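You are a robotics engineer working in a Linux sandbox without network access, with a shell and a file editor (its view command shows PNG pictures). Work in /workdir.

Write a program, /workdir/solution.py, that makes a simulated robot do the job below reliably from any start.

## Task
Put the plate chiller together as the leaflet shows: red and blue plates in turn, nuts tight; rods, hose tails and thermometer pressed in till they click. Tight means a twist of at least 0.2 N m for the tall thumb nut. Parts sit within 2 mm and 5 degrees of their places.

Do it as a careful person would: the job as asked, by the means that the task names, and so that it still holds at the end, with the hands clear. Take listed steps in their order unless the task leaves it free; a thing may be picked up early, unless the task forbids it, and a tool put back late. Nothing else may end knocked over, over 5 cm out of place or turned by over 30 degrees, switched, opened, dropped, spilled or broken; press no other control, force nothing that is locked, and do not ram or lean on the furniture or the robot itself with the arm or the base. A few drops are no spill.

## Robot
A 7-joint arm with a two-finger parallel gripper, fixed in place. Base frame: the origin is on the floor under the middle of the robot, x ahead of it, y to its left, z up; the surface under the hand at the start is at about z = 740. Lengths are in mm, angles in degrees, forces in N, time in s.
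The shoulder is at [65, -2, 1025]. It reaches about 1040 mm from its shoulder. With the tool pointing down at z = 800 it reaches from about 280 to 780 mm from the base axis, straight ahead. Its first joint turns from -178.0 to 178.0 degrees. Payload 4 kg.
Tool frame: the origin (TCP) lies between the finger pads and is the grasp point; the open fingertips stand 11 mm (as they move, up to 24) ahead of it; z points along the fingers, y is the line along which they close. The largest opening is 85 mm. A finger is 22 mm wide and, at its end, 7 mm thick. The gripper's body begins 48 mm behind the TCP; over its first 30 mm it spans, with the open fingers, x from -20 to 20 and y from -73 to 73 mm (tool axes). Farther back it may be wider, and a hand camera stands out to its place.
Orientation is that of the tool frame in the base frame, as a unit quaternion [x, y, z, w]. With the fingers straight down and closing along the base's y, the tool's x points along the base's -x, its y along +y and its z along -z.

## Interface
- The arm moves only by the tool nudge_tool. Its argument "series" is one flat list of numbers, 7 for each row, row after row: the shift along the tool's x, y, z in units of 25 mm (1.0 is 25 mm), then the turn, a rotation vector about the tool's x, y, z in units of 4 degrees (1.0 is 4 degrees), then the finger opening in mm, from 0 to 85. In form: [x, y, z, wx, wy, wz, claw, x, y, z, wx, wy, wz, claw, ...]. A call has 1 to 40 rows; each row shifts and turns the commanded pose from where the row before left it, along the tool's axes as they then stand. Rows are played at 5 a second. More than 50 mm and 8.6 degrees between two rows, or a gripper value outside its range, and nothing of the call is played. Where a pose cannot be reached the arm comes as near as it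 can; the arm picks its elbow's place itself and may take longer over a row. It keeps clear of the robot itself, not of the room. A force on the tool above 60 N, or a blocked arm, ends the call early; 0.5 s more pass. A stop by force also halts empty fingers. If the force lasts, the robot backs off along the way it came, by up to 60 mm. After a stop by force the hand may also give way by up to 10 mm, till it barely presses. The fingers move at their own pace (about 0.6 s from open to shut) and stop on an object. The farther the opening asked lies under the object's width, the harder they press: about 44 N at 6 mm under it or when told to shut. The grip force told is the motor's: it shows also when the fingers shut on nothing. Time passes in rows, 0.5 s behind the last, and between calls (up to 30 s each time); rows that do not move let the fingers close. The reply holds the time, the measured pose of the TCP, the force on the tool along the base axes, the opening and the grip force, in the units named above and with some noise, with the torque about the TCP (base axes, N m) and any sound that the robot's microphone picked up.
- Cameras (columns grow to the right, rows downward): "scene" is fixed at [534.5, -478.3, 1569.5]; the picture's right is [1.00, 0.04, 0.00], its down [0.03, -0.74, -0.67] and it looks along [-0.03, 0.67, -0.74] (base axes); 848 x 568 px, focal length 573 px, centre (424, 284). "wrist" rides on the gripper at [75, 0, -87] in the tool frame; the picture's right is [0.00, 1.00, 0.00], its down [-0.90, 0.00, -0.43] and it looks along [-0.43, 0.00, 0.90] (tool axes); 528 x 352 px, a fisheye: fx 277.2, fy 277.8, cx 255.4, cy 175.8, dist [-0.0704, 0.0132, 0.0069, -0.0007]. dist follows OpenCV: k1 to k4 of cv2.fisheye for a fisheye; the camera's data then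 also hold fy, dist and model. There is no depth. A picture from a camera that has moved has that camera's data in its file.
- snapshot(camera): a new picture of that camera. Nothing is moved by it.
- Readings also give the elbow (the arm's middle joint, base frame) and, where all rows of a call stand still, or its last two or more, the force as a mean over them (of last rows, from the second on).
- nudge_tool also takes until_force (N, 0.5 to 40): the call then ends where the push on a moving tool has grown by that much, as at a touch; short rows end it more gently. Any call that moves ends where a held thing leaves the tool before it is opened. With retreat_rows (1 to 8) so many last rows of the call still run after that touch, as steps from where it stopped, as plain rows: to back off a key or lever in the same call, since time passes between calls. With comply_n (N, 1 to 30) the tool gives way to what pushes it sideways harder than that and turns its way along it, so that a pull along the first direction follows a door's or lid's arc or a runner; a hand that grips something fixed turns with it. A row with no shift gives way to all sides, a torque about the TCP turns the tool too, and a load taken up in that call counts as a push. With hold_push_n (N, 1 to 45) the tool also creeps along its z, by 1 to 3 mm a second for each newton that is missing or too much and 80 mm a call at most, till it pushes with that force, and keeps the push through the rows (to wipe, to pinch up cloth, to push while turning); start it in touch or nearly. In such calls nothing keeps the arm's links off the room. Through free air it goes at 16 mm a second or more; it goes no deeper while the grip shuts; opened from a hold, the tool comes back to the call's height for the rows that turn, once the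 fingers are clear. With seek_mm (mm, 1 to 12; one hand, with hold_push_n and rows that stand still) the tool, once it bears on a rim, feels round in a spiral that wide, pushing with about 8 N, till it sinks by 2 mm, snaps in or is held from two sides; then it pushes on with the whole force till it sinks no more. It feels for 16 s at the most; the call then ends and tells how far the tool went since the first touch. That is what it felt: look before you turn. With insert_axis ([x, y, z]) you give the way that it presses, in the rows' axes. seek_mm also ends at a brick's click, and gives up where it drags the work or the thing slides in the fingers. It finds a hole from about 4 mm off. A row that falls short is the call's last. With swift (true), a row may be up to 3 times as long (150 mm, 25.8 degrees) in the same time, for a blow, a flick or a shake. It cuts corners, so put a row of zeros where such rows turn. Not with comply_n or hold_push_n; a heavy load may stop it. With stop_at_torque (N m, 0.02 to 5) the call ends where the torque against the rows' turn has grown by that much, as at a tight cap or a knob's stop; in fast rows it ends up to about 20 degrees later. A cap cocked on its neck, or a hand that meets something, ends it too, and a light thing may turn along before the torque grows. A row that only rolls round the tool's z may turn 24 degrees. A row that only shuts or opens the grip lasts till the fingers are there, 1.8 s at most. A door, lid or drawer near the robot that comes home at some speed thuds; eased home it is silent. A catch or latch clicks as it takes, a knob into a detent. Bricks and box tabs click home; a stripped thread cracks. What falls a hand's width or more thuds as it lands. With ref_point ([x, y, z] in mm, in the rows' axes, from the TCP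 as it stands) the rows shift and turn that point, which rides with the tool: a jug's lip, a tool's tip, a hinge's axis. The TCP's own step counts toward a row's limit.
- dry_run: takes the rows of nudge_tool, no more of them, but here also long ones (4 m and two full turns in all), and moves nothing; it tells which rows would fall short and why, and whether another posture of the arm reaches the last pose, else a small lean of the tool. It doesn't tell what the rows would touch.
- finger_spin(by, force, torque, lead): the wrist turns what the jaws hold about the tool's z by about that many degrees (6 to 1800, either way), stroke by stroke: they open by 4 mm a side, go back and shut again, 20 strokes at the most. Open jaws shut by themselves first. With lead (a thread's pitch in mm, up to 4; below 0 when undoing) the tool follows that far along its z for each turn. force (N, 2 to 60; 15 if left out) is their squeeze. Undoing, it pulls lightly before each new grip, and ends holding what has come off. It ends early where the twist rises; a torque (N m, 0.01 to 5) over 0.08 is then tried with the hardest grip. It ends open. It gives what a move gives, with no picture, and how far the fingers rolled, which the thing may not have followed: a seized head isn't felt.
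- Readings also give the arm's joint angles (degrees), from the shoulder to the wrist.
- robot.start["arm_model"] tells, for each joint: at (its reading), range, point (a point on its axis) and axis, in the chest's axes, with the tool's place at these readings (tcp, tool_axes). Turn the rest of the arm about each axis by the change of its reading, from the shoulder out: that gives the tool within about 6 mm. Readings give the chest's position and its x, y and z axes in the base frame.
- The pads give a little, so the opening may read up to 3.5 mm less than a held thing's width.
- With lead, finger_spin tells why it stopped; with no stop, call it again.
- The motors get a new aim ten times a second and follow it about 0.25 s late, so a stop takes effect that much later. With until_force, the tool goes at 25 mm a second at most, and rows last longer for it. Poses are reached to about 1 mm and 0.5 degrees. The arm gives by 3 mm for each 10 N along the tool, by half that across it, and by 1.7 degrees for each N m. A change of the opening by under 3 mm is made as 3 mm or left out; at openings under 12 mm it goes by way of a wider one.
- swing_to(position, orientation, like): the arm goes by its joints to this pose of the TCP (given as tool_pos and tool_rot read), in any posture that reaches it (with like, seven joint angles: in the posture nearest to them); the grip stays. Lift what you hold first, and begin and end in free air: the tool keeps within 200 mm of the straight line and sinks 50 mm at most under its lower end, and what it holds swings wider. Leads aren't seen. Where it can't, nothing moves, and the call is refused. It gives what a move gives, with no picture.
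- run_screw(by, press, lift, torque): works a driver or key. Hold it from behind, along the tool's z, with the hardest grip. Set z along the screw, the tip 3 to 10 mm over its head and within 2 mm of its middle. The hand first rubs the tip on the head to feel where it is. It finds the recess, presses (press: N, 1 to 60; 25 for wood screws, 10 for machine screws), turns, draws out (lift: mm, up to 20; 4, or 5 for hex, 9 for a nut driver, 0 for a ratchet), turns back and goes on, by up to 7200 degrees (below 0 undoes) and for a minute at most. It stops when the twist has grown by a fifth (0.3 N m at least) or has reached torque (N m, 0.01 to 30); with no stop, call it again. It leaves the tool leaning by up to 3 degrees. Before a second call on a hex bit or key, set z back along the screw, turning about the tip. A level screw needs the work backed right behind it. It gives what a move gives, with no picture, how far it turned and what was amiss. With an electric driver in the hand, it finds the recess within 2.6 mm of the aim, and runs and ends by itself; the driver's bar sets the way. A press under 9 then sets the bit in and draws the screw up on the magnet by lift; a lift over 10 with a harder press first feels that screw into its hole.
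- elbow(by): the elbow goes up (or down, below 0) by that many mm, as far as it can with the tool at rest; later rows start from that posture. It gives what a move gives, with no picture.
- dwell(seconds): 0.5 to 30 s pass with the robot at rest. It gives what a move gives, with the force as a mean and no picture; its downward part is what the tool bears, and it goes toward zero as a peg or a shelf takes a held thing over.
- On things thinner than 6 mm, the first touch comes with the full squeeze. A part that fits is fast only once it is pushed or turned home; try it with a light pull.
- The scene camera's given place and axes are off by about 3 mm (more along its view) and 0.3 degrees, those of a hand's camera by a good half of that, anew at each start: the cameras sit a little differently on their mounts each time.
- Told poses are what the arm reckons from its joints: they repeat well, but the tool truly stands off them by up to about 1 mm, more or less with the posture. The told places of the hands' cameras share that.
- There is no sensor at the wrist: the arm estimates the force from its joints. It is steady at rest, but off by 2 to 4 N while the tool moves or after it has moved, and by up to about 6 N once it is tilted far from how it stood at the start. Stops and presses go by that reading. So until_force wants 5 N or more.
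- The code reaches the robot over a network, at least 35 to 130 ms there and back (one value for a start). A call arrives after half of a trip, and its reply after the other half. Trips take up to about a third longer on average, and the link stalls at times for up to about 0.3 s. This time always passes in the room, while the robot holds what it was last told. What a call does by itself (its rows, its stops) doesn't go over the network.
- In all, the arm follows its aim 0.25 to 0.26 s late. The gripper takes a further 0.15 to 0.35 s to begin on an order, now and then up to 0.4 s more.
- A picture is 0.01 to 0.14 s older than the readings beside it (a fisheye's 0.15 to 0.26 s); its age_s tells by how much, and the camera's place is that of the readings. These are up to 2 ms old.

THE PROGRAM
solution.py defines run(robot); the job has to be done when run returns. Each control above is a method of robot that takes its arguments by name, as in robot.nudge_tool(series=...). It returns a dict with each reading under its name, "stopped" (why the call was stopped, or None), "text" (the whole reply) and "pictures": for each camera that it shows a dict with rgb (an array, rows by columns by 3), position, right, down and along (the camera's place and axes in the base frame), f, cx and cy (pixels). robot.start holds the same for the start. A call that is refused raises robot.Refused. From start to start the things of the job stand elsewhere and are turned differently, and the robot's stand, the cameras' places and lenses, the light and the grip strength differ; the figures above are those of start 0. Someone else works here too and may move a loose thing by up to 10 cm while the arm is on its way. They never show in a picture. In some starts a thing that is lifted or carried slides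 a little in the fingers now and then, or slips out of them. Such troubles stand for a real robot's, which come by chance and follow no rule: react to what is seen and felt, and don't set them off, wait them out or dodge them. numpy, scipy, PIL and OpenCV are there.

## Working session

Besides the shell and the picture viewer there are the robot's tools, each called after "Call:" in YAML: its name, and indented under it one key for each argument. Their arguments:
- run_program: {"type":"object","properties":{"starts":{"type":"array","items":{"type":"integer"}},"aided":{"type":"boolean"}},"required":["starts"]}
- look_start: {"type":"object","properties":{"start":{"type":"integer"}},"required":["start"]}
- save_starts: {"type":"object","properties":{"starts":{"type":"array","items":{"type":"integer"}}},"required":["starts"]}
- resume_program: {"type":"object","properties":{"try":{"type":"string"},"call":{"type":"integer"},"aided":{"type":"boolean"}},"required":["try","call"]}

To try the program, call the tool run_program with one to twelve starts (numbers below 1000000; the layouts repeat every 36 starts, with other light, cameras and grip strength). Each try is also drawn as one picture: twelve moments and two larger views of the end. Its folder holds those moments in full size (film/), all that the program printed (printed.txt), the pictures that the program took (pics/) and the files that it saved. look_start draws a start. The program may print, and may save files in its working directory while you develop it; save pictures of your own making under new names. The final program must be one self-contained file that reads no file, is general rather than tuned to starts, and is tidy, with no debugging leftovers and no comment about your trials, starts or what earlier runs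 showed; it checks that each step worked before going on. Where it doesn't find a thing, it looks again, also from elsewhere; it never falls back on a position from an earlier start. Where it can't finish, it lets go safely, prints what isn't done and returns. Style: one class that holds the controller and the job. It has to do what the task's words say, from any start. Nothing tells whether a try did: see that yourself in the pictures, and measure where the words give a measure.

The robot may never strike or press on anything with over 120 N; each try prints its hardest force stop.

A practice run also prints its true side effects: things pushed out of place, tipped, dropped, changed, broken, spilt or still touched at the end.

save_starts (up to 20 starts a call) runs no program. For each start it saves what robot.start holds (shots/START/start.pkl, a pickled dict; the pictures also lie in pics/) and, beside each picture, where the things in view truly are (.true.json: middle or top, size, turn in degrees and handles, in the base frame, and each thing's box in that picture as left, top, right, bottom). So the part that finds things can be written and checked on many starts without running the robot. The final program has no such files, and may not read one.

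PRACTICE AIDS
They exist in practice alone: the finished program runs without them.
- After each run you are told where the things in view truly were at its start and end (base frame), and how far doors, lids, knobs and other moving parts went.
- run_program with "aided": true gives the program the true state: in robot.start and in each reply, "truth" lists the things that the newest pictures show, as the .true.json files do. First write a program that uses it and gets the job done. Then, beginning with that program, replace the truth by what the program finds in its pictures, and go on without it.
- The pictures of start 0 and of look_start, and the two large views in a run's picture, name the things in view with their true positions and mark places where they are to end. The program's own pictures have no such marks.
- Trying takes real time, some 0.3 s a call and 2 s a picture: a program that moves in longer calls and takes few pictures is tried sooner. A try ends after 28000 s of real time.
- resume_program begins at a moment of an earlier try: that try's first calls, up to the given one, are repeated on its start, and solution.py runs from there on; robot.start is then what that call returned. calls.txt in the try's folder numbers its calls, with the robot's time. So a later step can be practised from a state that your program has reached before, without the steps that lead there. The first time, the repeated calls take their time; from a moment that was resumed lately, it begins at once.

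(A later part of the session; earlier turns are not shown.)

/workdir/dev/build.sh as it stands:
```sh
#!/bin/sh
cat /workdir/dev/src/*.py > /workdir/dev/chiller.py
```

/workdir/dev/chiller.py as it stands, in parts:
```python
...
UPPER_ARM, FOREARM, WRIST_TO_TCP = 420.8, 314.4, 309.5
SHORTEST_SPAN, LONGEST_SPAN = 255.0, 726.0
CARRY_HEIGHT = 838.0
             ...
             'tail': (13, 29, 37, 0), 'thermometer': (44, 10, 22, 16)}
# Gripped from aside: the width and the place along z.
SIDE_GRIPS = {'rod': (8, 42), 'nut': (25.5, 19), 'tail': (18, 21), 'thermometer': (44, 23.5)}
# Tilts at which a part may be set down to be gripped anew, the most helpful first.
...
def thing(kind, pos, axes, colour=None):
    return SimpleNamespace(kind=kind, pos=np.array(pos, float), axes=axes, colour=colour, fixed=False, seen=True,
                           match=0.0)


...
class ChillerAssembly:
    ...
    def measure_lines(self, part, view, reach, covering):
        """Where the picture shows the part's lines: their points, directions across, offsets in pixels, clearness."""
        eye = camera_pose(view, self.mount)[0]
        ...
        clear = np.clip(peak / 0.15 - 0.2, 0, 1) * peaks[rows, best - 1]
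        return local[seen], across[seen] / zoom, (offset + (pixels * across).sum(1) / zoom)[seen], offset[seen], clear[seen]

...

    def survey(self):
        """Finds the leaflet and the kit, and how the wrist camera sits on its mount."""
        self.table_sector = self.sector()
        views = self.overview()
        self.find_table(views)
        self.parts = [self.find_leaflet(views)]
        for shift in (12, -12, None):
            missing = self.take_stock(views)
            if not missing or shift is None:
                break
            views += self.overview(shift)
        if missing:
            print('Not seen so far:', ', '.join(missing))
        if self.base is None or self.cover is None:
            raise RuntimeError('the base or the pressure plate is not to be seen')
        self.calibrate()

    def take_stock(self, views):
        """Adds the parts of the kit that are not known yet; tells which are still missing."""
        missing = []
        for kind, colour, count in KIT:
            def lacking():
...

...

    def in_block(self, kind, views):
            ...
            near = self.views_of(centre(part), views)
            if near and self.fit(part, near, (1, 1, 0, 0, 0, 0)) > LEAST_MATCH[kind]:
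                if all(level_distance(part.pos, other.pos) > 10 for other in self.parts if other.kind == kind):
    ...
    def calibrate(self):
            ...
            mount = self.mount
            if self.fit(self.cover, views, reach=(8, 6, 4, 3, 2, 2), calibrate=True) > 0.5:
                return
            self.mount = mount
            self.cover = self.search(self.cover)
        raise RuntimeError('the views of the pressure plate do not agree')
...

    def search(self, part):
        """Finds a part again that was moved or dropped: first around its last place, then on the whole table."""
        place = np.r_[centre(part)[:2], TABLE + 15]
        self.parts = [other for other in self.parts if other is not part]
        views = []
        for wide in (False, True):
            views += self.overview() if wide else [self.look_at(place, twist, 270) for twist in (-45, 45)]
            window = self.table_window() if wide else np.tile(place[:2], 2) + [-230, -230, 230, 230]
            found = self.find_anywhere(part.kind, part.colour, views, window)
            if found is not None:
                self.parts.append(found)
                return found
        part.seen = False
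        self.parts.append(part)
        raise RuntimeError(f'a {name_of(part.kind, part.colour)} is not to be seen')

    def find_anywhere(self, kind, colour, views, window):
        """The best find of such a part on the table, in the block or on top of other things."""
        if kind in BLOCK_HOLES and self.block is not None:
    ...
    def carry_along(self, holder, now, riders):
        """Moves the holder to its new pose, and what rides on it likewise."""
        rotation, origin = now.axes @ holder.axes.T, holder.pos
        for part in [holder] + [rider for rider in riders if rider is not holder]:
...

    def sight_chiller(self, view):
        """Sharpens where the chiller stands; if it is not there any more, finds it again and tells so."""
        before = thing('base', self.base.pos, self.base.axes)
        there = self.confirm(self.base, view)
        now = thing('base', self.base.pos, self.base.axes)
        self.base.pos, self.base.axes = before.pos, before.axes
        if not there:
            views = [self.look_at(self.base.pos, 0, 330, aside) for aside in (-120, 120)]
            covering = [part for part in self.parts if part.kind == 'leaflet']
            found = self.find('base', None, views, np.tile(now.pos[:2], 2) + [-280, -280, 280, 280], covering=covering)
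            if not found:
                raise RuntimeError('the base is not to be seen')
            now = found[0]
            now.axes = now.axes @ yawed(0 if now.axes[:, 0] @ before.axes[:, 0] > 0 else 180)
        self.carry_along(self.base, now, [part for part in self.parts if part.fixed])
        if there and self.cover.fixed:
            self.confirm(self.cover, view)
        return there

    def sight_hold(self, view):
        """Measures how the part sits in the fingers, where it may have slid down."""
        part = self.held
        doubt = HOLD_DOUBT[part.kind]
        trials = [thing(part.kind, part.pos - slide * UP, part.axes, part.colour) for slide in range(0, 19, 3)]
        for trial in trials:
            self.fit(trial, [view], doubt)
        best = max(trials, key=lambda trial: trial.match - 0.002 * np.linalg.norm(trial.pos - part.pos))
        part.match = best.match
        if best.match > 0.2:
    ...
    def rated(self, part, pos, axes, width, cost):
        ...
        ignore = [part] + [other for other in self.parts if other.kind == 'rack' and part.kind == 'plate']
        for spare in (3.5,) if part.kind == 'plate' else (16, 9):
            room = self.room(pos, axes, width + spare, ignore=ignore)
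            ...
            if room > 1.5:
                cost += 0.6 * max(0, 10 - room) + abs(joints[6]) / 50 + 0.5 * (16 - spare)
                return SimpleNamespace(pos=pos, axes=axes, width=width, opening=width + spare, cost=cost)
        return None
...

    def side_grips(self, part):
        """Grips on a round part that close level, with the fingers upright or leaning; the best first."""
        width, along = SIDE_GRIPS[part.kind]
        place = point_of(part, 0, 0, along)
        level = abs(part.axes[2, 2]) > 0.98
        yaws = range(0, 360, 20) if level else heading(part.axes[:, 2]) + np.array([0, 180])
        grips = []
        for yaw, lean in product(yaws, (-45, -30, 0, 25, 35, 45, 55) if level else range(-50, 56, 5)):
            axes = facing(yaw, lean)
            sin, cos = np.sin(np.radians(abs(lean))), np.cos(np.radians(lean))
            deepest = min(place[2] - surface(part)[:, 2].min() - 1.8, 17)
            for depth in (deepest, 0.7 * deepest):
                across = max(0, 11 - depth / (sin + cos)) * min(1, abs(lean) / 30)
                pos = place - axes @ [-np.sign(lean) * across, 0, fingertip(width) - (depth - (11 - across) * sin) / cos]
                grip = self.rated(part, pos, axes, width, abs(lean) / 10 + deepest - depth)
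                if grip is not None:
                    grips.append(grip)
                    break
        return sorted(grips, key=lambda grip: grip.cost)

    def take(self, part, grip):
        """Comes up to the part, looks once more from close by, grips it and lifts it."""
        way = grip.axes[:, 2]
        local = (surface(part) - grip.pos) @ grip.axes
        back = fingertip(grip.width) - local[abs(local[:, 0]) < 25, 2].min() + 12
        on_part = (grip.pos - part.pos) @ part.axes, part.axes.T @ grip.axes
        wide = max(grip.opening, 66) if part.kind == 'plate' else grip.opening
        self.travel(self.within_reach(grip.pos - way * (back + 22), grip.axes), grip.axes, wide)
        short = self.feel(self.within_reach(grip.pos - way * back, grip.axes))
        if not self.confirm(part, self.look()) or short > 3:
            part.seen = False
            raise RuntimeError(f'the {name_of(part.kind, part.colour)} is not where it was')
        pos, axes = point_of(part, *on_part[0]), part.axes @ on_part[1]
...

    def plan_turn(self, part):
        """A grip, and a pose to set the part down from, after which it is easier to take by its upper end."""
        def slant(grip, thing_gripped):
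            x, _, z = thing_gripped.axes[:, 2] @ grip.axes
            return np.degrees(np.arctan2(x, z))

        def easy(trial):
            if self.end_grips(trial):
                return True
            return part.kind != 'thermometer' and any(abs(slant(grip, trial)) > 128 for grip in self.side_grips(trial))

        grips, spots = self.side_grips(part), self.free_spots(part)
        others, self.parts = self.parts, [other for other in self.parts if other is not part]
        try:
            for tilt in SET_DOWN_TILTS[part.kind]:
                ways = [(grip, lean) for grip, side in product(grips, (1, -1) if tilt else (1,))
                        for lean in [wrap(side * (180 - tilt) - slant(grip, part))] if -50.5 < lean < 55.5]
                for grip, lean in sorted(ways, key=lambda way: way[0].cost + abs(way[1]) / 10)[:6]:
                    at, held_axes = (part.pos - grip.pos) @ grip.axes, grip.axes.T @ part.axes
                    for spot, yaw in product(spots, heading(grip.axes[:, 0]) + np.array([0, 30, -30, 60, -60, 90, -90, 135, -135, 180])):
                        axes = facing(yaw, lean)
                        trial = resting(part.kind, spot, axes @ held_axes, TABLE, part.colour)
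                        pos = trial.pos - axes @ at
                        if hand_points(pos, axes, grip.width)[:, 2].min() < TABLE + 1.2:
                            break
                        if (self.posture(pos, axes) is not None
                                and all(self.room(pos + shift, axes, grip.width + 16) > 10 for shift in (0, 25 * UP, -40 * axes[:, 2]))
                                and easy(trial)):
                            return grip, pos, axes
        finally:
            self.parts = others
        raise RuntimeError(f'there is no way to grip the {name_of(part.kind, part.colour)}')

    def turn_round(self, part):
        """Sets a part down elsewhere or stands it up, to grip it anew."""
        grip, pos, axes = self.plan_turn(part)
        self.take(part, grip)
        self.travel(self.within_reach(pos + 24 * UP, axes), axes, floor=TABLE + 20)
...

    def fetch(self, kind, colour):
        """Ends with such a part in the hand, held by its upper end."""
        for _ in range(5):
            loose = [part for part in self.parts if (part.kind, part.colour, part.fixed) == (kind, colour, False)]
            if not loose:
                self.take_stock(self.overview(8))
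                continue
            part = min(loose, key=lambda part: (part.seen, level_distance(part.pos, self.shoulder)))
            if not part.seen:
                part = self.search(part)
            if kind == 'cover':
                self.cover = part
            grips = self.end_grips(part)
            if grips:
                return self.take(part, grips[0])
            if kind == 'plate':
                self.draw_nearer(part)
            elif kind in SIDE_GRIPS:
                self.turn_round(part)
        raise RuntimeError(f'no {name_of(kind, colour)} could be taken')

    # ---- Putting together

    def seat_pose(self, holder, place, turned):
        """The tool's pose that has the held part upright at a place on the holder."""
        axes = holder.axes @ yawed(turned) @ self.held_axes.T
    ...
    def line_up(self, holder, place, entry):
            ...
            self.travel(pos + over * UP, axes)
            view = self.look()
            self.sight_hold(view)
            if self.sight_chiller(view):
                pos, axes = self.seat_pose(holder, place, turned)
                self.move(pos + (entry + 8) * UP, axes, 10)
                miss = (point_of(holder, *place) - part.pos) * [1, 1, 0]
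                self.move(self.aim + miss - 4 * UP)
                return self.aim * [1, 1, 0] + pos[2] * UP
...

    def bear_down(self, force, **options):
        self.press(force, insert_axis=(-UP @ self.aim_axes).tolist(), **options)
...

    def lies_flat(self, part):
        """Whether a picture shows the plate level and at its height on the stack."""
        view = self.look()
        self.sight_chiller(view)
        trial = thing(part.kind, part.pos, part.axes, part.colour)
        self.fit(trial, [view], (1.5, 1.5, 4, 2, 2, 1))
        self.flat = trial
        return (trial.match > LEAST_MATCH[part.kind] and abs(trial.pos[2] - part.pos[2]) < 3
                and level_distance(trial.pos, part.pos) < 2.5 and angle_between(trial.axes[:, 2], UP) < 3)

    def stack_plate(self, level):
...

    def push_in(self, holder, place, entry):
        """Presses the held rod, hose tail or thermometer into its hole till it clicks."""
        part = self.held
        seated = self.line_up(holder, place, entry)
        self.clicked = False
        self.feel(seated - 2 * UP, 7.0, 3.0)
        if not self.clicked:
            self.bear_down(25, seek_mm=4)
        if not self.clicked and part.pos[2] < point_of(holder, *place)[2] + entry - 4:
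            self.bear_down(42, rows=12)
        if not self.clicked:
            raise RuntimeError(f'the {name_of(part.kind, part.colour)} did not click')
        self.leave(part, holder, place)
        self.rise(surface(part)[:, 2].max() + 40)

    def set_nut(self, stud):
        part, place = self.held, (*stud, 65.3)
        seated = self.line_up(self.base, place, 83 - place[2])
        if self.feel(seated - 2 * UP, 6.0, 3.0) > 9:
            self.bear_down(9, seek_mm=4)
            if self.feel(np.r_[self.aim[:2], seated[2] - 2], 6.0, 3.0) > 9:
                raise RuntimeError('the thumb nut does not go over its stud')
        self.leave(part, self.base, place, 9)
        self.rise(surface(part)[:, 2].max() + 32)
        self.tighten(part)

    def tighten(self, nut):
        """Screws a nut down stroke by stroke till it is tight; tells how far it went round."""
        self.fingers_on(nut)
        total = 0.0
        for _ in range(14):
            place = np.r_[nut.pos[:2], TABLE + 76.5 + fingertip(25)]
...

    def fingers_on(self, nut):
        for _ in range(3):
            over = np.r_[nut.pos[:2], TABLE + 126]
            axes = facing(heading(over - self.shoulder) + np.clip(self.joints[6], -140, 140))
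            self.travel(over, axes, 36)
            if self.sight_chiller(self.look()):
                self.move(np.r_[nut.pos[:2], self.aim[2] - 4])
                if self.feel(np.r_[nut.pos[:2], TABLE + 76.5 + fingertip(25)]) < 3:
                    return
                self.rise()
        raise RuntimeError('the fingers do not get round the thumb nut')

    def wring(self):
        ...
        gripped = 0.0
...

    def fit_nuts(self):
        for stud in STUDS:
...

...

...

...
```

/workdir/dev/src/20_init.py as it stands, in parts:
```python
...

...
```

View /workdir/v/b.png

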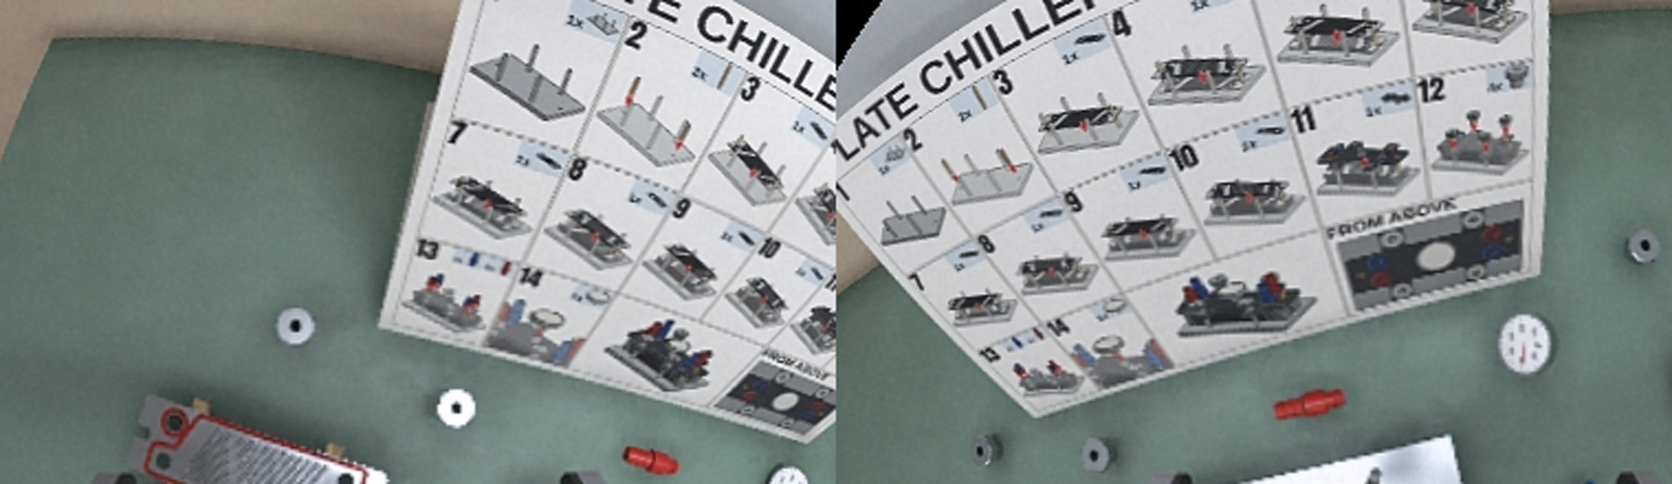

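```bash
cd /workdir; cat > dev/ed.py <<'E'
"""small editing helpers for the source pieces"""
import glob,re
FILES=sorted(glob.glob('/workdir/dev/src/*.py'))
def sub(old,new,count=1):
    hits=[(f,open(f).read()) for f in FILES];hits=[(f,t) for f,t in hits if old in t]
    assert sum(t.count(old) for f,t in hits)==count,(old,[(f,t.count(old)) for f,t in hits])
    for f,t in hits: open(f,'w').write(t.replace(old,new))
def method(name,new,indent='    '):
    """replace a method (or function with indent='') by new text; '' deletes"""
    for f in FILES:
        t=open(f).read();m=re.search(r'^%sdef %s\(.*?(?=^\n*(%s\S|\S)|\Z)'%(indent,name,indent),t,re.S|re.M)
        if m:
            s=m.start();rest=t[s:].split('\n');n=1
            while n<len(rest) and (rest[n]=='' or rest[n].startswith(indent+' ')): n+=1
            while rest[n-1]=='': n-=1
            tail=rest[n:]
            if not new.strip():
                while tail and tail[0]=='' and len(tail)>1: tail=tail[1:]
            open(f,'w').write(t[:s]+(new.strip('\n')+'\n' if new.strip() else '')+'\n'.join(tail));return
    raise KeyError(name)
E
cat > /tmp/e.py <<'E'
import sys; sys.path.insert(0,'/workdir/dev')
from ed import *
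sub("SHORTEST_SPAN, LONGEST_SPAN = 255.0, 726.0","SHORTEST_SPAN, LONGEST_SPAN = 250.0, 726.0")
sub("""# Gripped from aside: the width and the place along z.
SIDE_GRIPS = {'rod': (8, 42), 'nut': (25.5, 19), 'tail': (18, 21), 'thermometer': (44, 23.5)}""",
"""# Gripped from aside: the width and the place along z, the best first.
SIDE_GRIPS = {'rod': [(8, 42), (8, 25)], 'nut': [(25.5, 19)], 'tail': [(18, 21), (13, 42), (12.4, 0)],
              'thermometer': [(44, 23.5)]}""")
sub("abs(joints[4]) < 110","abs(joints[4]) < 140")
sub("""        match=0.0)""","""        match=0.0, score=0.0)""")
method('fit','''
    def fit(self, part, views, doubt=(5, 5, 0, 0, 0, 5), reach=(5, 3, 2, 2), covering=(), riders=(), calibrate=False):
        """Shifts and turns the part and its riders, each way within its doubt, till their lines lie on the pictures'."""
        scale = np.r_[doubt, np.array([3, 3, 3, 0.3, 0.3, 0.3]) * calibrate]
        group = [(member, member.pos, member.axes) for member in (part, *riders)]
        hub, mount, loose = centre(part), self.mount, np.flatnonzero(scale)

        def shifted(points, change):
            return hub + change[:3] * scale[:3] + (points - hub) @ turn(change[3:6] * scale[3:6]).T

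        def misses(change):
            lens = mount + change[6:] * scale[6:]
            return np.concatenate([(project(view, lens, shifted(points, change)) * across).sum(1) - found
                                   for view, points, across, found, _ in lines])

        change, part.match = np.zeros(12), 0.0
        for pixels in reach:
            lines = [(view, local @ axes.T + pos, *rest) for view, (member, pos, axes) in product(views, group)
                     for local, *rest in [self.measure_lines(member, view, pixels, covering)]]
            clear = np.concatenate([line[4] for line in lines])
            if len(clear) < 12:
                return 0.0
            miss = misses(change)
            slopes = np.stack([(misses(change + 0.01 * np.eye(12)[i]) - miss) / 0.01 for i in loose], 1)
            step = np.zeros(len(loose))
            for _ in range(5):
                weight = 0.4 * clear / (1 + ((miss + slopes @ step) / (0.3 * pixels)) ** 2) ** 2
                step = -np.linalg.solve(slopes.T * weight @ slopes + np.eye(len(loose)),
                                        slopes.T * weight @ miss + change[loose])
            change[loose] += step
            self.mount = mount + change[6:] * scale[6:]
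            for member, pos, axes in group:
                member.pos, member.axes = shifted(pos, change), turn(change[3:6] * scale[3:6]) @ axes
        part.match = float(np.sum(clear * np.exp(-(misses(change) / 0.9) ** 2)) / (len(clear) + 6))
        return part.match
''')
sub("(offset + (pixels * across).sum(1) / zoom)[seen], offset[seen], clear[seen]","(offset + (pixels * across).sum(1) / zoom)[seen], clear[seen]")
sub("their points, directions across, offsets in pixels, clearness","their points, directions across, places that way, clearness")
method('survey','''
    def survey(self):
        """Finds the leaflet and the kit, and how the wrist camera sits on its mount."""
        self.table_sector = self.sector()
        views = self.overview()
        self.find_table(views)
        self.parts = [self.find_leaflet(views)]
        for shift in (12, -12, None):
            if self.cover is None and not self.take_stock(views, KIT[:1]):
                views += self.calibrate()
            missing = self.take_stock(views)
            if not missing or shift is None:
                break
            views += self.overview(shift)
        if missing:
            print('Not seen so far:', ', '.join(missing))
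        if self.base is None or self.cover is None:
            raise RuntimeError('the base or the pressure plate is not to be seen')
''')
sub("def take_stock(self, views):","def take_stock(self, views, kit=KIT):")
sub("for kind, colour, count in KIT:","for kind, colour, count in kit:")
sub("""calibrate=True) > 0.5:
                return
""","""calibrate=True) > 0.5:
                return views
""")
sub("self.fit(part, near, (1, 1, 0, 0, 0, 0))","self.fit(part, near, (1.5, 1.5, 0, 0, 0, 0))")
method('confirm','''
    def confirm(self, part, view, riders=()):
        """Sharpens the place of the part and its riders from a new picture, if it is still about where it was."""
        before = thing(part.kind, part.pos, part.axes)
        round_from_above = abs(part.axes[2, 2]) > 0.99 and part.kind not in BOXES
        doubt = (3, 3, 0, 0, 0, 0 if round_from_above else 1 if riders else 4)
        for reach in ((5, 3, 2, 2), (10, 7, 4, 3, 2, 2)):
            match = self.fit(part, [view], doubt, reach, [self.held] if self.held else [], riders)
            if match > LEAST_MATCH[part.kind] and np.linalg.norm(part.pos - before.pos) < 6:
                return True
            self.carry_along(part, before, riders)
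        return False
''')
method('sight_chiller','''
    def sight_chiller(self, view):
        """Sharpens where the chiller stands; if it is not there any more, finds it again and tells so."""
        riders = [part for part in self.parts if part.fixed]
        showing = [part for part in riders if part.kind in ('cover', 'nut')]
        before = thing('base', self.base.pos, self.base.axes)
        there = self.confirm(self.base, view, showing)
        now = thing('base', self.base.pos, self.base.axes)
        self.carry_along(self.base, before, showing)
        if not there:
            views = [self.look_at(self.base.pos, 0, 330, aside) for aside in (-120, 120)]
            covering = [part for part in self.parts if part.kind == 'leaflet']
            found = self.find('base', None, views, np.tile(now.pos[:2], 2) + [-280, -280, 280, 280], covering=covering)
            if not found:
                raise RuntimeError('the base is not to be seen')
            now = found[0]
            now.axes = now.axes @ yawed(0 if now.axes[:, 0] @ before.axes[:, 0] > 0 else 180)
        self.carry_along(self.base, now, riders)
        return there

    def sight_cover(self):
        """Measures from two sides how the pressure plate lies on the stack."""
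        views = [self.look_at(self.cover.pos, twist, 200) for twist in (-90, 90)]
        if self.sight_chiller(views[0]):
            self.fit(self.base, views, (2, 2, 0, 0, 0, 1), riders=[self.cover])
            self.fit(self.base, views, (1, 1, 0, 0, 0, 1))
            self.fit(self.cover, views, (1.5, 1.5, 2, 0, 0, 1))
''')
method('side_grips','''
    def side_grips(self, part):
        """Grips across a round part that close level, with the fingers upright or leaning; the best first."""
        level = abs(part.axes[2, 2]) > 0.98
        yaws = range(0, 360, 20) if level else heading(part.axes[:, 2]) + np.array([0, 180])
        leans = (-45, -30, 0, 25, 35, 45, 55) if level else range(-50, 56, 5)
        grips = []
        for (rank, (width, along)), yaw, lean in product(enumerate(SIDE_GRIPS[part.kind][:1 if level else 2]), yaws, leans):
            place, axes = point_of(part, 0, 0, along), facing(yaw, lean)
            sin, cos = np.sin(np.radians(abs(lean))), np.cos(np.radians(lean))
            deepest = min(place[2] - surface(part)[:, 2].min() - 1.8, 17)
            for depth in (deepest, 0.7 * deepest):
                across = max(0, 11 - depth / (sin + cos)) * min(1, abs(lean) / 30)
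                pos = place - axes @ [-np.sign(lean) * across, 0, fingertip(width) - (depth - (11 - across) * sin) / cos]
                grip = self.rated(part, pos, axes, width, abs(lean) / 10 + deepest - depth + 5 * rank)
                if grip is not None:
                    grips.append(grip)
                    break
        return sorted(grips, key=lambda grip: grip.cost)

    def cramped_grips(self, part):
        """Upright grips, off the middle or end to end, on a part that lies close to other things; the best first."""
        holds = [(width, along, 0) for width, along in SIDE_GRIPS[part.kind]] + [(51, 25.5, 90)] * (part.kind == 'tail')
        grips = []
        for (width, along, turned), flip, x, y in product(holds, (0, 180), (0, -4, 4, -7, 7), (0, -2, 2)):
            place, axes = point_of(part, 0, 0, along), facing(heading(part.axes[:, 2]) + turned + flip)
            depth = min(place[2] - surface(part)[:, 2].min() - 1.8, 17)
            if (axes @ [x, 0, 0]) @ part.axes[:, 2] * (along - 21) > -1 or along > 19 and width > 13:
                pos = place - axes @ [x, y, fingertip(width) - depth]
                grips.append(self.rated(part, pos, axes, width, abs(x) / 3 + abs(y) + abs(along - 21) / 10))
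        return sorted(filter(None, grips), key=lambda grip: grip.cost)
''')
method('plan_turn','''
    def plan_turn(self, part):
        """A grip, and a pose to set the part down from, after which it is easier to take by its upper end; or None."""
        def slant(grip, gripped):
            x, _, z = gripped.axes[:, 2] @ grip.axes
            return np.degrees(np.arctan2(x, z))

        def easy(trial):
            if self.end_grips(trial):
                return True
            return part.kind != 'thermometer' and any(abs(slant(grip, trial)) > 128 for grip in self.side_grips(trial))

        grips, ways = self.side_grips(part), []
        for tilt in SET_DOWN_TILTS[part.kind]:
            tilting = [(grip, lean) for grip, side in product(grips, (1, -1) if tilt else (1,))
                       for lean in [wrap(side * (180 - tilt) - slant(grip, part))] if -50.5 < lean < 55.5]
            ways += sorted(tilting, key=lambda way: way[0].cost + abs(way[1]) / 10)[:6]
        ways += [(grip, 0) for grip in self.cramped_grips(part)[:3]]
        spots = self.free_spots(part)
        others, self.parts = self.parts, [other for other in self.parts if other is not part]
        try:
            for grip, lean in ways:
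                at, held_axes = (part.pos - grip.pos) @ grip.axes, grip.axes.T @ part.axes
                for spot, turned in product(spots, (0, 30, -30, 60, -60, 90, -90, 135, -135, 180)):
                    axes = facing(heading(grip.axes[:, 0]) + turned, lean)
                    trial = resting(part.kind, spot, axes @ held_axes, TABLE, part.colour)
                    pos = trial.pos - axes @ at
                    if hand_points(pos, axes, grip.width)[:, 2].min() < TABLE + 1.2:
                        break
                    if self.posture(pos, axes) is not None and all(
                            self.room(pos + shift, axes, grip.width + 16) > 10
                            for shift in (0, 25 * UP, -40 * axes[:, 2])) and easy(trial):
                        return grip, pos, axes
        finally:
            self.parts = others
        return None
''')
method('turn_round','''
    def turn_round(self, part, grip, pos, axes):
        """Sets a part down elsewhere or stands it up, to grip it anew."""
        self.take(part, grip)
        self.travel(self.within_reach(pos + 24 * UP, axes), axes, floor=TABLE + 20)
        self.set_down(pos)
''')
method('fetch','''
    def fetch(self, kind, colour):
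        """Ends with such a part in the hand, held by its upper end."""
        for _ in range(6):
            loose = [part for part in self.parts if part.kind == kind and colour in (None, part.colour) and not part.fixed]
            for part in loose:
                if not part.seen:
                    self.search(part)
            loose.sort(key=lambda part: level_distance(part.pos, self.shoulder))
            for part in loose:
                for grip in self.end_grips(part):
                    return self.take(part, grip)
            if not loose:
                self.take_stock(self.overview(8))
            elif kind == 'plate':
                self.draw_nearer(loose[0])
            else:
                part, plan = next(((part, plan) for part in loose if kind in SIDE_GRIPS
                                   for plan in [self.plan_turn(part)] if plan), (loose[0], None))
                if plan is None:
                    part.seen = False
                    raise RuntimeError(f'there is no way to grip the {name_of(kind, part.colour)}')
                self.turn_round(part, *plan)
        raise RuntimeError(f'no {name_of(kind, colour)} could be taken')
''')
method('search','''
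    def search(self, part):
        """Finds a part again that was moved or dropped: first around its last place, then on the whole table."""
        place = np.r_[centre(part)[:2], TABLE + 15]
        self.parts = [other for other in self.parts if other is not part]
        views = []
        try:
            for wide in (False, True):
                views += self.overview() if wide else [self.look_at(place, twist, 270) for twist in (-45, 45)]
                window = self.table_window() if wide else np.tile(place[:2], 2) + [-230, -230, 230, 230]
                found = self.find_anywhere(part.kind, part.colour, views, window)
                if found is not None:
                    vars(part).update(vars(found))
                    return
        finally:
            self.parts.append(part)
        raise RuntimeError(f'a {name_of(part.kind, part.colour)} is not to be seen')
''')
sub("self.cover = self.search(self.cover)","self.search(self.cover)")
sub("""            view = self.look()
            self.sight_hold(view)
            if self.sight_chiller(view):
""","""            view = self.look()
            if part.kind != 'rod':
                self.sight_hold(view)
            if self.sight_chiller(view):
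                if part.kind == 'rod':
                    self.feel_hold(0.87 * np.array(place))
""")
sub("""    def bear_down(self""",'''    def feel_hold(self, place):
        """Measures how far the rod stands out of the fingers, by touching the base with it."""
        spot = point_of(self.base, *place[:2], 15)
        self.move(self.aim + (spot - self.held.pos) * [1, 1, 0], step=10)
        if self.feel(self.aim + spot - self.held.pos - 8 * UP, 6.0, 4.0) > 2:
            self.held.pos[2] = spot[2]
            self.hold(self.held)
        self.move(self.aim + (spot[2] - self.held.pos[2] + 8) * UP, step=10)

    def bear_down(self''')
method('lies_flat','''
    def lies_flat(self, part):
        """Whether a picture shows the plate level and at its height on the stack."""
        view = self.look()
        self.sight_chiller(view)
        trial = thing(part.kind, part.pos, part.axes, part.colour)
        self.fit(trial, [view], (1.5, 1.5, 4, 2, 2, 1))
        return (trial.match > LEAST_MATCH[part.kind] and abs(trial.pos[2] - part.pos[2]) < 3
                and level_distance(trial.pos, part.pos) < 2.5 and angle_between(trial.axes[:, 2], UP) < 3)
''')
method('push_in','''
    def push_in(self, holder, place, entry):
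        """Presses the held rod, hose tail or thermometer into its hole till it clicks."""
        part = self.held
        seated = self.line_up(holder, place, entry)
        self.clicked = False
        if self.feel(seated - 2 * UP, 7.0, 3.0) > entry - 3 and not self.clicked:
            self.bear_down(10, seek_mm=4)
            if self.pos[2] - seated[2] > entry - 2 and not self.clicked:
                raise RuntimeError(f'the {name_of(part.kind, part.colour)} does not find its hole')
        if not self.clicked:
            self.feel(np.r_[self.aim[:2], seated[2] - 9], 22.0, 2.0)
        self.move(np.r_[self.aim[:2], self.pos[2]])
        self.leave(part, holder, place)
        self.rise(surface(part)[:, 2].max() + 40)
        if not self.clicked:
            self.press_home(part)

    def press_home(self, part):
        """Presses on top of a part with shut fingers, where the grip's friction is not enough."""
        top = np.r_[part.pos[:2], surface(part)[:, 2].max() + fingertip(0)]
        self.jaws(0)
        self.move(top + 12 * UP, facing(heading(self.aim_axes[:, 0])), 10)
        self.feel(top - 22 * UP, 40.0, 2.0)
        proud = self.pos[2] - top[2]
        self.move(top + 20 * UP)
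        if not self.clicked and abs(proud) > 2:
            part.fixed, part.seen = False, proud > 0
            part.pos = part.pos + max(proud, 0) * UP
            raise RuntimeError(f'the {name_of(part.kind, part.colour)} did not click')
''')
sub("        self.tighten(part)\n","        self.tighten(part, 6)\n")
method('tighten','''
    def tighten(self, nut, free_strokes=0):
        """Screws a nut down stroke by stroke till it is tight; tells how far it went round after the free strokes."""
        place, total = self.fingers_on(nut), 0.0
        for stroke in range(free_strokes + 8):
            self.roll(self.joints[6] - 145)
            self.move(place)
            self.jaws(0)
            if not 21 < self.opening < 28:
                raise RuntimeError('the fingers missed the thumb nut')
            self.move(place - 1.2 * UP)
            twists = []
            if stroke < free_strokes:
                self.roll(290)
            while stroke >= free_strokes and self.joints[6] > -135 and not (twists[1:] and min(twists[-2:]) > 0.3):
                self.roll(24)
                twists.append(self.reply['moment'][2])
            self.jaws(34)
            total += 24 * len(twists)
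            if twists[1:] and min(twists[-2:]) > 0.3 + max(0, self.reply['moment'][2]):
                nut.pos = np.r_[nut.pos[:2], self.cover.pos[2] + 10]
                self.rise()
                return total
        raise RuntimeError('a thumb nut does not get tight')
''')
method('fingers_on','''
    def fingers_on(self, nut):
        """Brings the open fingers round the nut's knob, just above the sockets; gives the tool's place."""
        for _ in range(3):
            over = np.r_[nut.pos[:2], TABLE + 126]
            self.travel(over, facing(heading(over - self.shoulder) + np.clip(self.joints[6], -120, 120)), 36)
            if self.sight_chiller(self.look()):
                place = np.r_[nut.pos[:2], TABLE + 77.7 + fingertip(25)]
                self.move(np.r_[place[:2], self.aim[2] - 4])
                if self.feel(place) < 3:
                    return place
                self.rise()
        raise RuntimeError('the fingers do not get round the thumb nut')
''')
method('wring','')
method('fit_nuts','''
    def fit_nuts(self):
        for stud in STUDS:
            self.install('nut', None, lambda: self.set_nut(stud))
        for _ in range(3):
            if max([self.tighten(part) for part in self.parts if part.kind == 'nut']) <= 72:
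                return
''')
method('fit_tails','''
    def fit_tails(self):
        def push_tail():
            free = sockets[self.held.colour]
            self.push_in(self.cover, (*free[-1], 13), 12)
            free.pop()

        self.sight_cover()
        sockets = {colour: list(places) for colour, places in SOCKETS.items()}
        while any(sockets.values()):
            self.install('tail', None, push_tail)
''')
E
python /tmp/e.py; sh dev/build.sh; python - <<'E'
import re
t=open('/workdir/dev/devwrap.py').read()
t=t.replace("def log(s,*a): print('%6.1f'%s.reply['clock'],' '*s.depth,*a,file=s.L)","def log(s,*a): print('%6.1f'%s.reply['clock'],' '*s.depth,*a,file=s.L)")
t=t.replace("s.t0=time.process_time();","s.t0=time.process_time();s.w0=time.time();")
t=t.replace("'done cpu %.0f'%(time.process_time()-s.t0)","'done cpu %.0f wall %.0f'%(time.process_time()-s.t0,time.time()-s.w0)")
t=t.replace("lambda s,r,p,v:'#%d %s %s'%(v.n,r,pose(p))","lambda s,r,p,v,*a:'#%d %s %s'%(v.n,r,pose(p))")
t=t.replace("lambda s,r,p:'#%d %s'%(s.n-1,pose(r))","lambda s,r,p:'#%d %s'%(s.n-1,pose(p))")
t=t.replace("wrapm('lies_flat',lambda s,r,p:'%s d%s %s'%(r,s.flat.pos-p.pos,pose(s.flat)))","wrapm('lies_flat',lambda s,r,p:'%s d%s %s'%(r,s.lastfit.pos-p.pos,pose(s.lastfit)))\nwrapm('sight_cover',lambda s,r:'%s | %s'%(pose(s.base),pose(s.cover)))\nwrapm('feel_hold',lambda s,r,p:'at %s'%s.held_at)\nwrapm('press_home',lambda s,r,p:'clicked %s'%s.clicked)")
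t=t.replace("lambda s,r,p:'to %s lean %.0f cpu %.0f'%(r[1],angle_between(r[2][:,2],-UP),time.process_time()-s.t0))","lambda s,r,p:'None '+pose(p) if r is None else 'to %s lean %.0f width %.0f cpu %.0f'%(r[1],angle_between(r[2][:,2],-UP),r[0].width,time.process_time()-s.t0))")
t=t.replace("wrapm('wring',lambda s,r:'%s twist %.2f j7 %.0f'%(r,getattr(s,'twist',0),s.joints[6]))\n","")
t=t.replace("wrapm('tighten',lambda s,r,n:'%.0f deg'%r)","wrapm('tighten',lambda s,r,n,*a:'%.0f deg'%r)")
t=t.replace("    def develop(s,pic","""    tw=''
    def fit(s,part,*a,**k):
        s.lastfit=part;return super().fit(part,*a,**k)
    def roll(s,a,**k):
        r=super().roll(a,**k);s.tw+=' %s%.2f'%('' if a==24 else '(%.0f)'%a,s.reply['moment'][2]);return r
    def jaws(s,o):
        super().jaws(o)
        if o==34 and s.tw: s.log('twist',s.tw,'| %.2f'%s.reply['moment'][2],s.pos,'j',np.round(s.joints[[2,6]]));s.tw=''
    def develop(s,pic""")
t=t.replace("wrapm('feel',lambda s,r,p,*a,**k:'short %.1f at %s e%s'%(r,s.pos,s.pos-p))","wrapm('feel',lambda s,r,p,*a,**k:'short %.1f at %s e%s %s'%(r,s.pos,s.pos-p,a))")
t=t.replace("if x: s.log('   >',s.pos,'F',r['ft_force'],'g',s.opening,x)","x=[l.split(';')[0].replace('the force on the tool changed by as much as was asked','touch') for l in x]\n        if x: s.log('   >',s.pos,'F',r['ft_force'],'g',s.opening,x)")
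open('/workdir/dev/devwrap.py','w').write(t)
t=open('/workdir/dev/off.py').read()
t=t.replace("loc,ac,fo,of,cl=j.measure_lines(p,view,2,covering)","loc,ac,fo,cl=j.measure_lines(p,view,2,covering);of=fo-(project(view,j.mount,loc@p.axes.T+p.pos)*ac).sum(1)")
open('/workdir/dev/off.py','w').write(t)
E
cat > /tmp/b.py <<'E'
import sys; sys.path.insert(0,'/workdir/dev')
from off import *
for run,j in layouts():
    j.parts=[p for p in j.parts if p.kind not in('plate','cover','nut','rod')];out=[]
    for p in j.parts:
        if p.kind in('tail','thermometer') and not j.end_grips(p):
            t=time.time();r=j.plan_turn(p)
            out.append(p.kind[:2]+('NONE' if r is None else '(w%.0f l%.0f>%.0f c%.0f)'%(r[0].width,angle_between(r[0].axes[:,2],-UP),angle_between(r[2][:,2],-UP),r[0].cost))+'%.0fs'%(time.time()-t))
    print(run,*out)
st,S=load('014_start0')
j,v=at(st,S,54);j0=j
for n in range(43,64):
    j,v=at(st,S,n)
    ref=at(st,S,43)[0];j.carry_along(j.base,ref.base,[p for p in j.parts if p.fixed]);j.cover.pos,j.cover.axes=j.base.pos+[0,0,48.6 if n<46 else 47.3],j.base.axes
    t=time.time();r=j.confirm(j.base,v,[p for p in j.parts if p.fixed and p.kind in('cover','nut')]);print(n,r,j.base.pos,'%.1f %.2f %.1fs'%(heading(j.base.axes[:,0]),j.base.match,time.time()-t))
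E
python /tmp/b.py
```

```text
012_start0 ta(w13 l50>40 c19)1s ta(w51 l0>0 c1)1s ta(w18 l40>50 c5)1s ta(w51 l0>0 c5)2s
012_start1 ta(w18 l50>40 c8)1s ta(w18 l50>40 c6)1s ta(w12 l0>0 c9)1s ta(w18 l5>5 c1)1s th(w44 l0>0 c5)1s
012_start2 ta(w13 l5>5 c9)1s ta(w18 l0>0 c0)1s ta(w18 l45>45 c7)1s ta(w18 l35>55 c6)0s
012_start5 ta(w18 l50>40 c5)1s ta(w18 l50>40 c5)1s ta(w18 l0>0 c1)1s ta(w18 l35>55 c8)1s thNONE0s
012_start9 ta(w13 l50>40 c10)0s ta(w18 l50>40 c5)1s ta(w18 l35>55 c4)0s ta(w18 l0>0 c1)1s
012_start13 ta(w18 l40>50 c4)0s ta(w18 l35>55 c4)1s ta(w18 l35>55 c7)1s ta(w18 l50>40 c9)1s
012_start15 ta(w51 l0>0 c8)1s ta(w18 l45>45 c5)1s ta(w18 l0>0 c3)1s ta(w18 l0>0 c5)1s
012_start21 ta(w18 l35>55 c8)1s taNONE1s ta(w18 l45>45 c5)1s ta(w18 l40>50 c5)1s
012_start23 ta(w18 l35>55 c4)1s ta(w13 l35>55 c20)1s ta(w18 l35>55 c8)0s ta(w51 l0>0 c14)2s th(w44 l0>0 c0)0s
012_start29 ta(w18 l50>40 c6)1s ta(w13 l50>40 c15)1s ta(w18 l35>55 c5)0s ta(w18 l5>5 c1)1s
012_start31 ta(w18 l40>50 c4)1s ta(w18 l40>50 c5)1s ta(w12 l0>0 c6)1s ta(w18 l35>55 c4)1s
43 True [502.5 303.  740. ] 132.7 0.63 0.1s
44 True [502.8 303.2 740. ] 132.7 0.62 0.1s
45 True [503.2 302.7 740. ] 132.7 0.62 0.1s
46 True [502.6 303.6 740. ] 133.0 0.45 0.2s
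47 True [502.7 303.4 740. ] 133.0 0.46 0.2s
48 True [503.1 302.6 740. ] 132.7 0.53 0.3s
49 True [502.4 304.6 740. ] 132.8 0.51 0.2s
50 True [502.5 304.5 740. ] 133.0 0.48 0.3s
51 False [502.5 303.5 740. ] 132.7 0.00 0.1s
52 True [503.2 304.3 740. ] 132.6 0.54 0.2s
53 True [502.4 303.6 740. ] 132.8 0.57 0.2s
54 True [502.8 303.  740. ] 132.5 0.50 0.3s
55 True [502.5 303.6 740. ] 132.2 0.44 0.3s
56 False [502.5 303.5 740. ] 131.6 0.15 0.6s
57 False [502.5 303.5 740. ] 129.6 0.10 0.5s
58 False [502.5 303.5 740. ] 129.6 0.09 0.7s
59 False [502.5 303.5 740. ] 129.6 0.14 0.6s
60 False [502.5 303.5 740. ] 126.9 0.08 0.9s
61 False [502.5 303.5 740. ] 126.9 0.07 0.9s
62 False [502.5 303.5 740. ] 126.9 0.06 0.8s
63 False [502.5 303.5 740. ] 122.6 0.10 0.6s
```

```bash
cd /workdir; cat > /tmp/e.py <<'E'
import sys; sys.path.insert(0,'/workdir/dev')
from ed import *
sub("rotation, origin = now.axes @ holder.axes.T, holder.pos","rotation, origin = turn(turn_vector(now.axes @ holder.axes.T)), holder.pos")
E
python /tmp/e.py; sh dev/build.sh; cat > /tmp/b.py <<'E'
import sys; sys.path.insert(0,'/workdir/dev')
from off import *
for run,j in layouts():
    j.parts=[p for p in j.parts if p.kind not in('plate','cover','nut','rod')];out=[]
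    if run=='012_start5': j.parts=[p for p in j.parts if p.kind!='tail']
    if run not in('012_start5','012_start21'): continue
    for p in j.parts:
        if p.kind in('tail','thermometer') and not j.end_grips(p) and j.plan_turn(p) is None:
            print(run,p.kind,(centre(p)-j.block.pos)@j.block.axes,p.axes[:,2]@j.block.axes,len(j.side_grips(p)),len(j.cramped_grips(p)))
            holds=[(w,a,0) for w,a in SIDE_GRIPS[p.kind]]+[(51,25.5,90)]*(p.kind=='tail')
            for w,a,t in holds:
                best=(-99,)
                for flip,x,y in product((0,180),(0,-4,4,-7,7),(0,-2,2)):
                    place,axes=point_of(p,0,0,a),facing(heading(p.axes[:,2])+t+flip);depth=min(place[2]-surface(p)[:,2].min()-1.8,17)
                    pos=place-axes@[x,y,fingertip(w)-depth];pts=hand_points(pos,axes,w+9)
                    r=min((gap(pts,o).min(),o.kind) for o in j.parts if o is not p);best=max(best,(*r,flip,x,y,j.posture(pos,axes) is not None,pts[:,2].min()))
                print('  ',w,best)
E
python /tmp/b.py
```

```text
012_start5 thermometer [-56.1 -80.9  13.2] [-0.7  0.   0.7] 0 0
   44 (np.float64(1.392804689777691), 'block', 0, 7, 2, False, np.float64(744.0810706892848))
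012_start21 tail [48.  58.9  9. ] [1.  0.1 0. ] 0 0
   18 (np.float64(-7.832179947526292), 'block', 0, -7, 2, True, np.float64(742.2554254035197))
   13 (np.float64(-3.9193633975377082), 'block', 0, -7, 2, True, np.float64(742.0565204868877))
   12.4 (np.float64(-6.2575586872871085), 'block', 0, -7, 2, True, np.float64(742.0148556884797))
   51 (np.float64(0.8324337860171909), 'thermometer', 180, 7, 2, True, np.float64(743.7040914644915))
```

```bash
cd /workdir; cat > /tmp/e.py <<'E'
import sys; sys.path.insert(0,'/workdir/dev')
from ed import *
sub("""        return joints if abs(joints[4]) < 140 and 15 < joints[5] < 112 and abs(joints[6]) < 155 else None""",
"""        if abs(joints[4]) > 90 and joints[5] < 35:
            joints[4:] = wrap(joints[4] + 180), -joints[5], wrap(joints[6] + 180)
        return joints if abs(joints[4]) < 140 and joints[5] < 112 and abs(joints[6]) < 155 else None""")
sub("else (16, 9):","else (16, 9, 7):")
sub("""cost += 0.6 * max(0, 10 - room) + abs(joints[6]) / 50 + 0.5 * (16 - spare)
                return SimpleNamespace(pos=pos, axes=axes, width=width, opening=width + spare, cost=cost)""",
"""cost += 0.6 * max(0, 10 - room) + abs(joints[6]) / 50 + abs(joints[4]) / 40 + 0.5 * (16 - spare)
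                return SimpleNamespace(pos=pos, axes=axes, width=width, opening=width + spare, cost=cost)""")
method('cramped_grips','''
    def cramped_grips(self, part):
        """Steep grips, off the middle or end to end, on a part that lies close to other things; the best first."""
        holds = [(width, along, 0) for width, along in SIDE_GRIPS[part.kind]] + [(51, 25.5, 90)] * (part.kind == 'tail')
        grips = []
        for (width, along, turned), flip, lean, x, y in product(holds, (0, 180), (0, -12, 12), (0, -6, 6), (0, -2, 2)):
            place, axes = point_of(part, 0, 0, along), facing(heading(part.axes[:, 2]) + turned + flip, lean)
            depth = min(place[2] - surface(part)[:, 2].min() - 1.8, 17) - (11 + x * np.sign(lean)) * abs(lean) / 57
            if width > 13 or x * (axes[:, 0] @ part.axes[:, 2]) * (along - 21) <= 0:
                cost = abs(x) / 3 + abs(y) + abs(lean) / 5 + abs(along - 21) / 10
                grips.append(self.rated(part, place - axes @ [x, y, fingertip(width) - depth], axes, width, cost))
        return sorted(filter(None, grips), key=lambda grip: grip.cost)
''')
sub("""        ways += [(grip, 0) for grip in self.cramped_grips(part)[:3]]
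        spots = self.free_spots(part)
        others, self.parts = self.parts, [other for other in self.parts if other is not part]
        try:
            for grip, lean in ways:
""","""        ways += [(grip, np.degrees(np.arcsin(-grip.axes[2, 0]) * -1)) for grip in self.cramped_grips(part)[:3]]
        spots = self.free_spots(part)
        others, self.parts = self.parts, [other for other in self.parts if other is not part]
        try:
            for grip, lean in ways:
""".replace("np.degrees(np.arcsin(-grip.axes[2, 0]) * -1)","np.degrees(np.arcsin(grip.axes[2, 0]))"))
E
python /tmp/e.py; sh dev/build.sh; cat > /tmp/b.py <<'E'
import sys; sys.path.insert(0,'/workdir/dev')
from off import *
print(facing(30,12))
for run,j in layouts():
    j.parts=[p for p in j.parts if p.kind not in('plate','cover','nut','rod')];out=[]
    for p in sorted(j.parts,key=lambda p:p.kind=='thermometer'):
        if p.kind=='thermometer': j.parts=[q for q in j.parts if q.kind!='tail']
        if p.kind in('tail','thermometer') and not j.end_grips(p):
            t=time.time();r=j.plan_turn(p)
            out.append(p.kind[:2]+('NONE' if r is None else '(w%.0f+%.0f l%.0f>%.0f c%.0f)'%(r[0].width,r[0].opening-r[0].width,angle_between(r[0].axes[:,2],-UP),angle_between(r[2][:,2],-UP),r[0].cost))+'%.0fs'%(time.time()-t))
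    print(run,*out)
E
python /tmp/b.py
```

```text
[[ 0.8  0.5  0.2]
 [ 0.5 -0.9  0.1]
 [ 0.2  0.  -1. ]]
012_start0 ta(w13+9 l50>40 c21)2s ta(w51+16 l0>0 c1)2s ta(w18+16 l40>50 c6)1s ta(w51+16 l0>0 c5)3s
012_start1 ta(w18+16 l50>40 c8)1s ta(w18+16 l50>40 c8)1s ta(w51+16 l0>0 c2)1s ta(w18+16 l0>0 c0)1s th(w44+16 l0>0 c5)0s
012_start2 ta(w13+16 l0>0 c9)1s ta(w18+16 l0>0 c0)1s ta(w18+16 l45>45 c8)1s ta(w18+16 l35>55 c8)1s
012_start5 ta(w18+16 l50>40 c6)1s ta(w18+16 l45>45 c6)1s ta(w18+16 l0>0 c1)1s ta(w18+16 l35>55 c9)1s th(w44+7 l0>0 c13)0s
012_start9 ta(w13+16 l50>40 c11)1s ta(w18+16 l40>50 c6)1s ta(w18+16 l35>55 c4)1s ta(w18+16 l0>0 c1)1s
012_start13 ta(w18+16 l35>55 c4)0s ta(w18+16 l35>55 c5)1s ta(w18+16 l35>55 c8)1s ta(w18+16 l50>40 c11)1s
012_start15 ta(w51+16 l0>0 c8)1s ta(w18+16 l35>55 c5)1s ta(w18+16 l0>0 c3)1s ta(w18+16 l0>0 c5)1s
012_start21 ta(w18+16 l35>55 c9)1s ta(w51+16 l12>12 c10)1s ta(w18+16 l35>55 c5)1s ta(w18+16 l35>55 c5)1s
012_start23 ta(w18+16 l35>55 c4)1s ta(w13+9 l35>55 c21)1s ta(w18+16 l35>55 c8)1s taNONE1s th(w44+16 l0>0 c0)0s
012_start29 ta(w18+16 l50>40 c7)1s ta(w13+16 l50>40 c18)1s ta(w18+16 l35>55 c6)1s ta(w18+16 l0>0 c0)1s
012_start31 ta(w18+16 l35>55 c4)1s ta(w18+16 l40>50 c6)1s ta(w12+16 l0>0 c6)1s ta(w18+16 l35>55 c5)1s
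```

```bash
cd /workdir; cat > /tmp/e.py <<'E'
import sys; sys.path.insert(0,'/workdir/dev')
from ed import *
sub("""        for (width, along, turned), flip, lean, x, y in product(holds, (0, 180), (0, -12, 12), (0, -6, 6), (0, -2, 2)):
""","""        for (width, along, turned), flip, lean, x, y in product(holds, (0, 180), (0, -12, 12), (0, -4, 4, -8, 8), (0, -2, 2)):
""")
sub("""        for tilt in SET_DOWN_TILTS[part.kind]:
            tilting = [(grip, lean) for grip, side in product(grips, (1, -1) if tilt else (1,))
                       for lean in [wrap(side * (180 - tilt) - slant(grip, part))] if -50.5 < lean < 55.5]
            ways += sorted(tilting, key=lambda way: way[0].cost + abs(way[1]) / 10)[:6]
        ways += [(grip, np.degrees(np.arcsin(grip.axes[2, 0]))) for grip in self.cramped_grips(part)[:3]]
""","""        for rank, tilt in enumerate(SET_DOWN_TILTS[part.kind]):
            tilting = [(grip.cost + abs(lean) / 10 + 18 * rank, grip, lean)
                       for grip, side in product(grips, (1, -1) if tilt else (1,))
                       for lean in [wrap(side * (180 - tilt) - slant(grip, part))] if -50.5 < lean < 55.5]
            ways += sorted(tilting, key=lambda way: way[0])[:6]
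        ways += [(grip.cost + 20, grip, np.degrees(np.arcsin(grip.axes[2, 0]))) for grip in self.cramped_grips(part)[:3]]
""")
sub("for grip, lean in ways:","for _, grip, lean in sorted(ways, key=lambda way: way[0]):")
E
python /tmp/e.py; sh dev/build.sh; python /tmp/b.py | tail -11; cat > solution.py <<'E'
import sys
sys.path.insert(0,'/workdir/dev')
from devwrap import *
def run(robot):
    j=Dev(robot)
    def f():
        try:
            j.survey();j.fit_rods()
            j.sight_cover=lambda:None
            def sc(view):
                r=j.confirm(j.cover,view)
                if not r: j.search(j.cover)
                return r
            j.sight_chiller=sc
            j.fit_tails();j.fit_thermometer();print('ok')
        except RuntimeError as e: print('stopped',e)
        j.let_go()
    guard(j,f)
E
```

```text
012_start0 ta(w18+16 l0>0 c2)2s ta(w51+16 l0>0 c1)1s ta(w18+16 l40>50 c6)1s ta(w51+16 l0>0 c5)2s
012_start1 ta(w18+16 l50>40 c8)1s ta(w18+16 l50>40 c8)1s ta(w51+16 l0>0 c2)1s ta(w18+16 l0>0 c0)1s th(w44+16 l0>0 c5)0s
012_start2 ta(w51+16 l0>0 c3)1s ta(w18+16 l0>0 c0)1s ta(w18+16 l45>45 c8)1s ta(w18+16 l35>55 c8)1s
012_start5 ta(w18+16 l50>40 c6)1s ta(w18+16 l45>45 c6)1s ta(w18+16 l0>0 c1)1s ta(w18+16 l35>55 c9)1s th(w44+7 l0>0 c13)0s
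012_start9 ta(w13+16 l50>40 c11)1s ta(w18+16 l40>50 c6)1s ta(w18+16 l35>55 c4)1s ta(w18+16 l0>0 c1)1s
012_start13 ta(w18+16 l35>55 c4)1s ta(w18+16 l35>55 c5)1s ta(w18+16 l35>55 c8)1s ta(w18+16 l50>40 c11)1s
012_start15 ta(w51+16 l0>0 c7)2s ta(w18+16 l35>55 c5)3s ta(w18+16 l0>0 c3)2s ta(w18+16 l0>0 c5)3s
012_start21 ta(w18+16 l35>55 c9)2s ta(w51+16 l12>12 c9)3s ta(w18+16 l35>55 c5)2s ta(w18+16 l35>55 c5)2s
012_start23 ta(w18+16 l35>55 c4)2s ta(w51+16 l0>0 c1)3s ta(w18+16 l35>55 c8)1s ta(w51+16 l0>0 c11)3s th(w44+16 l0>0 c0)0s
012_start29 ta(w18+16 l50>40 c7)1s ta(w51+16 l0>0 c1)1s ta(w18+16 l35>55 c6)1s ta(w18+16 l0>0 c0)1s
012_start31 ta(w18+16 l35>55 c4)1s ta(w18+16 l40>50 c6)1s ta(w51+16 l0>0 c6)1s ta(w18+16 l35>55 c5)1s
```

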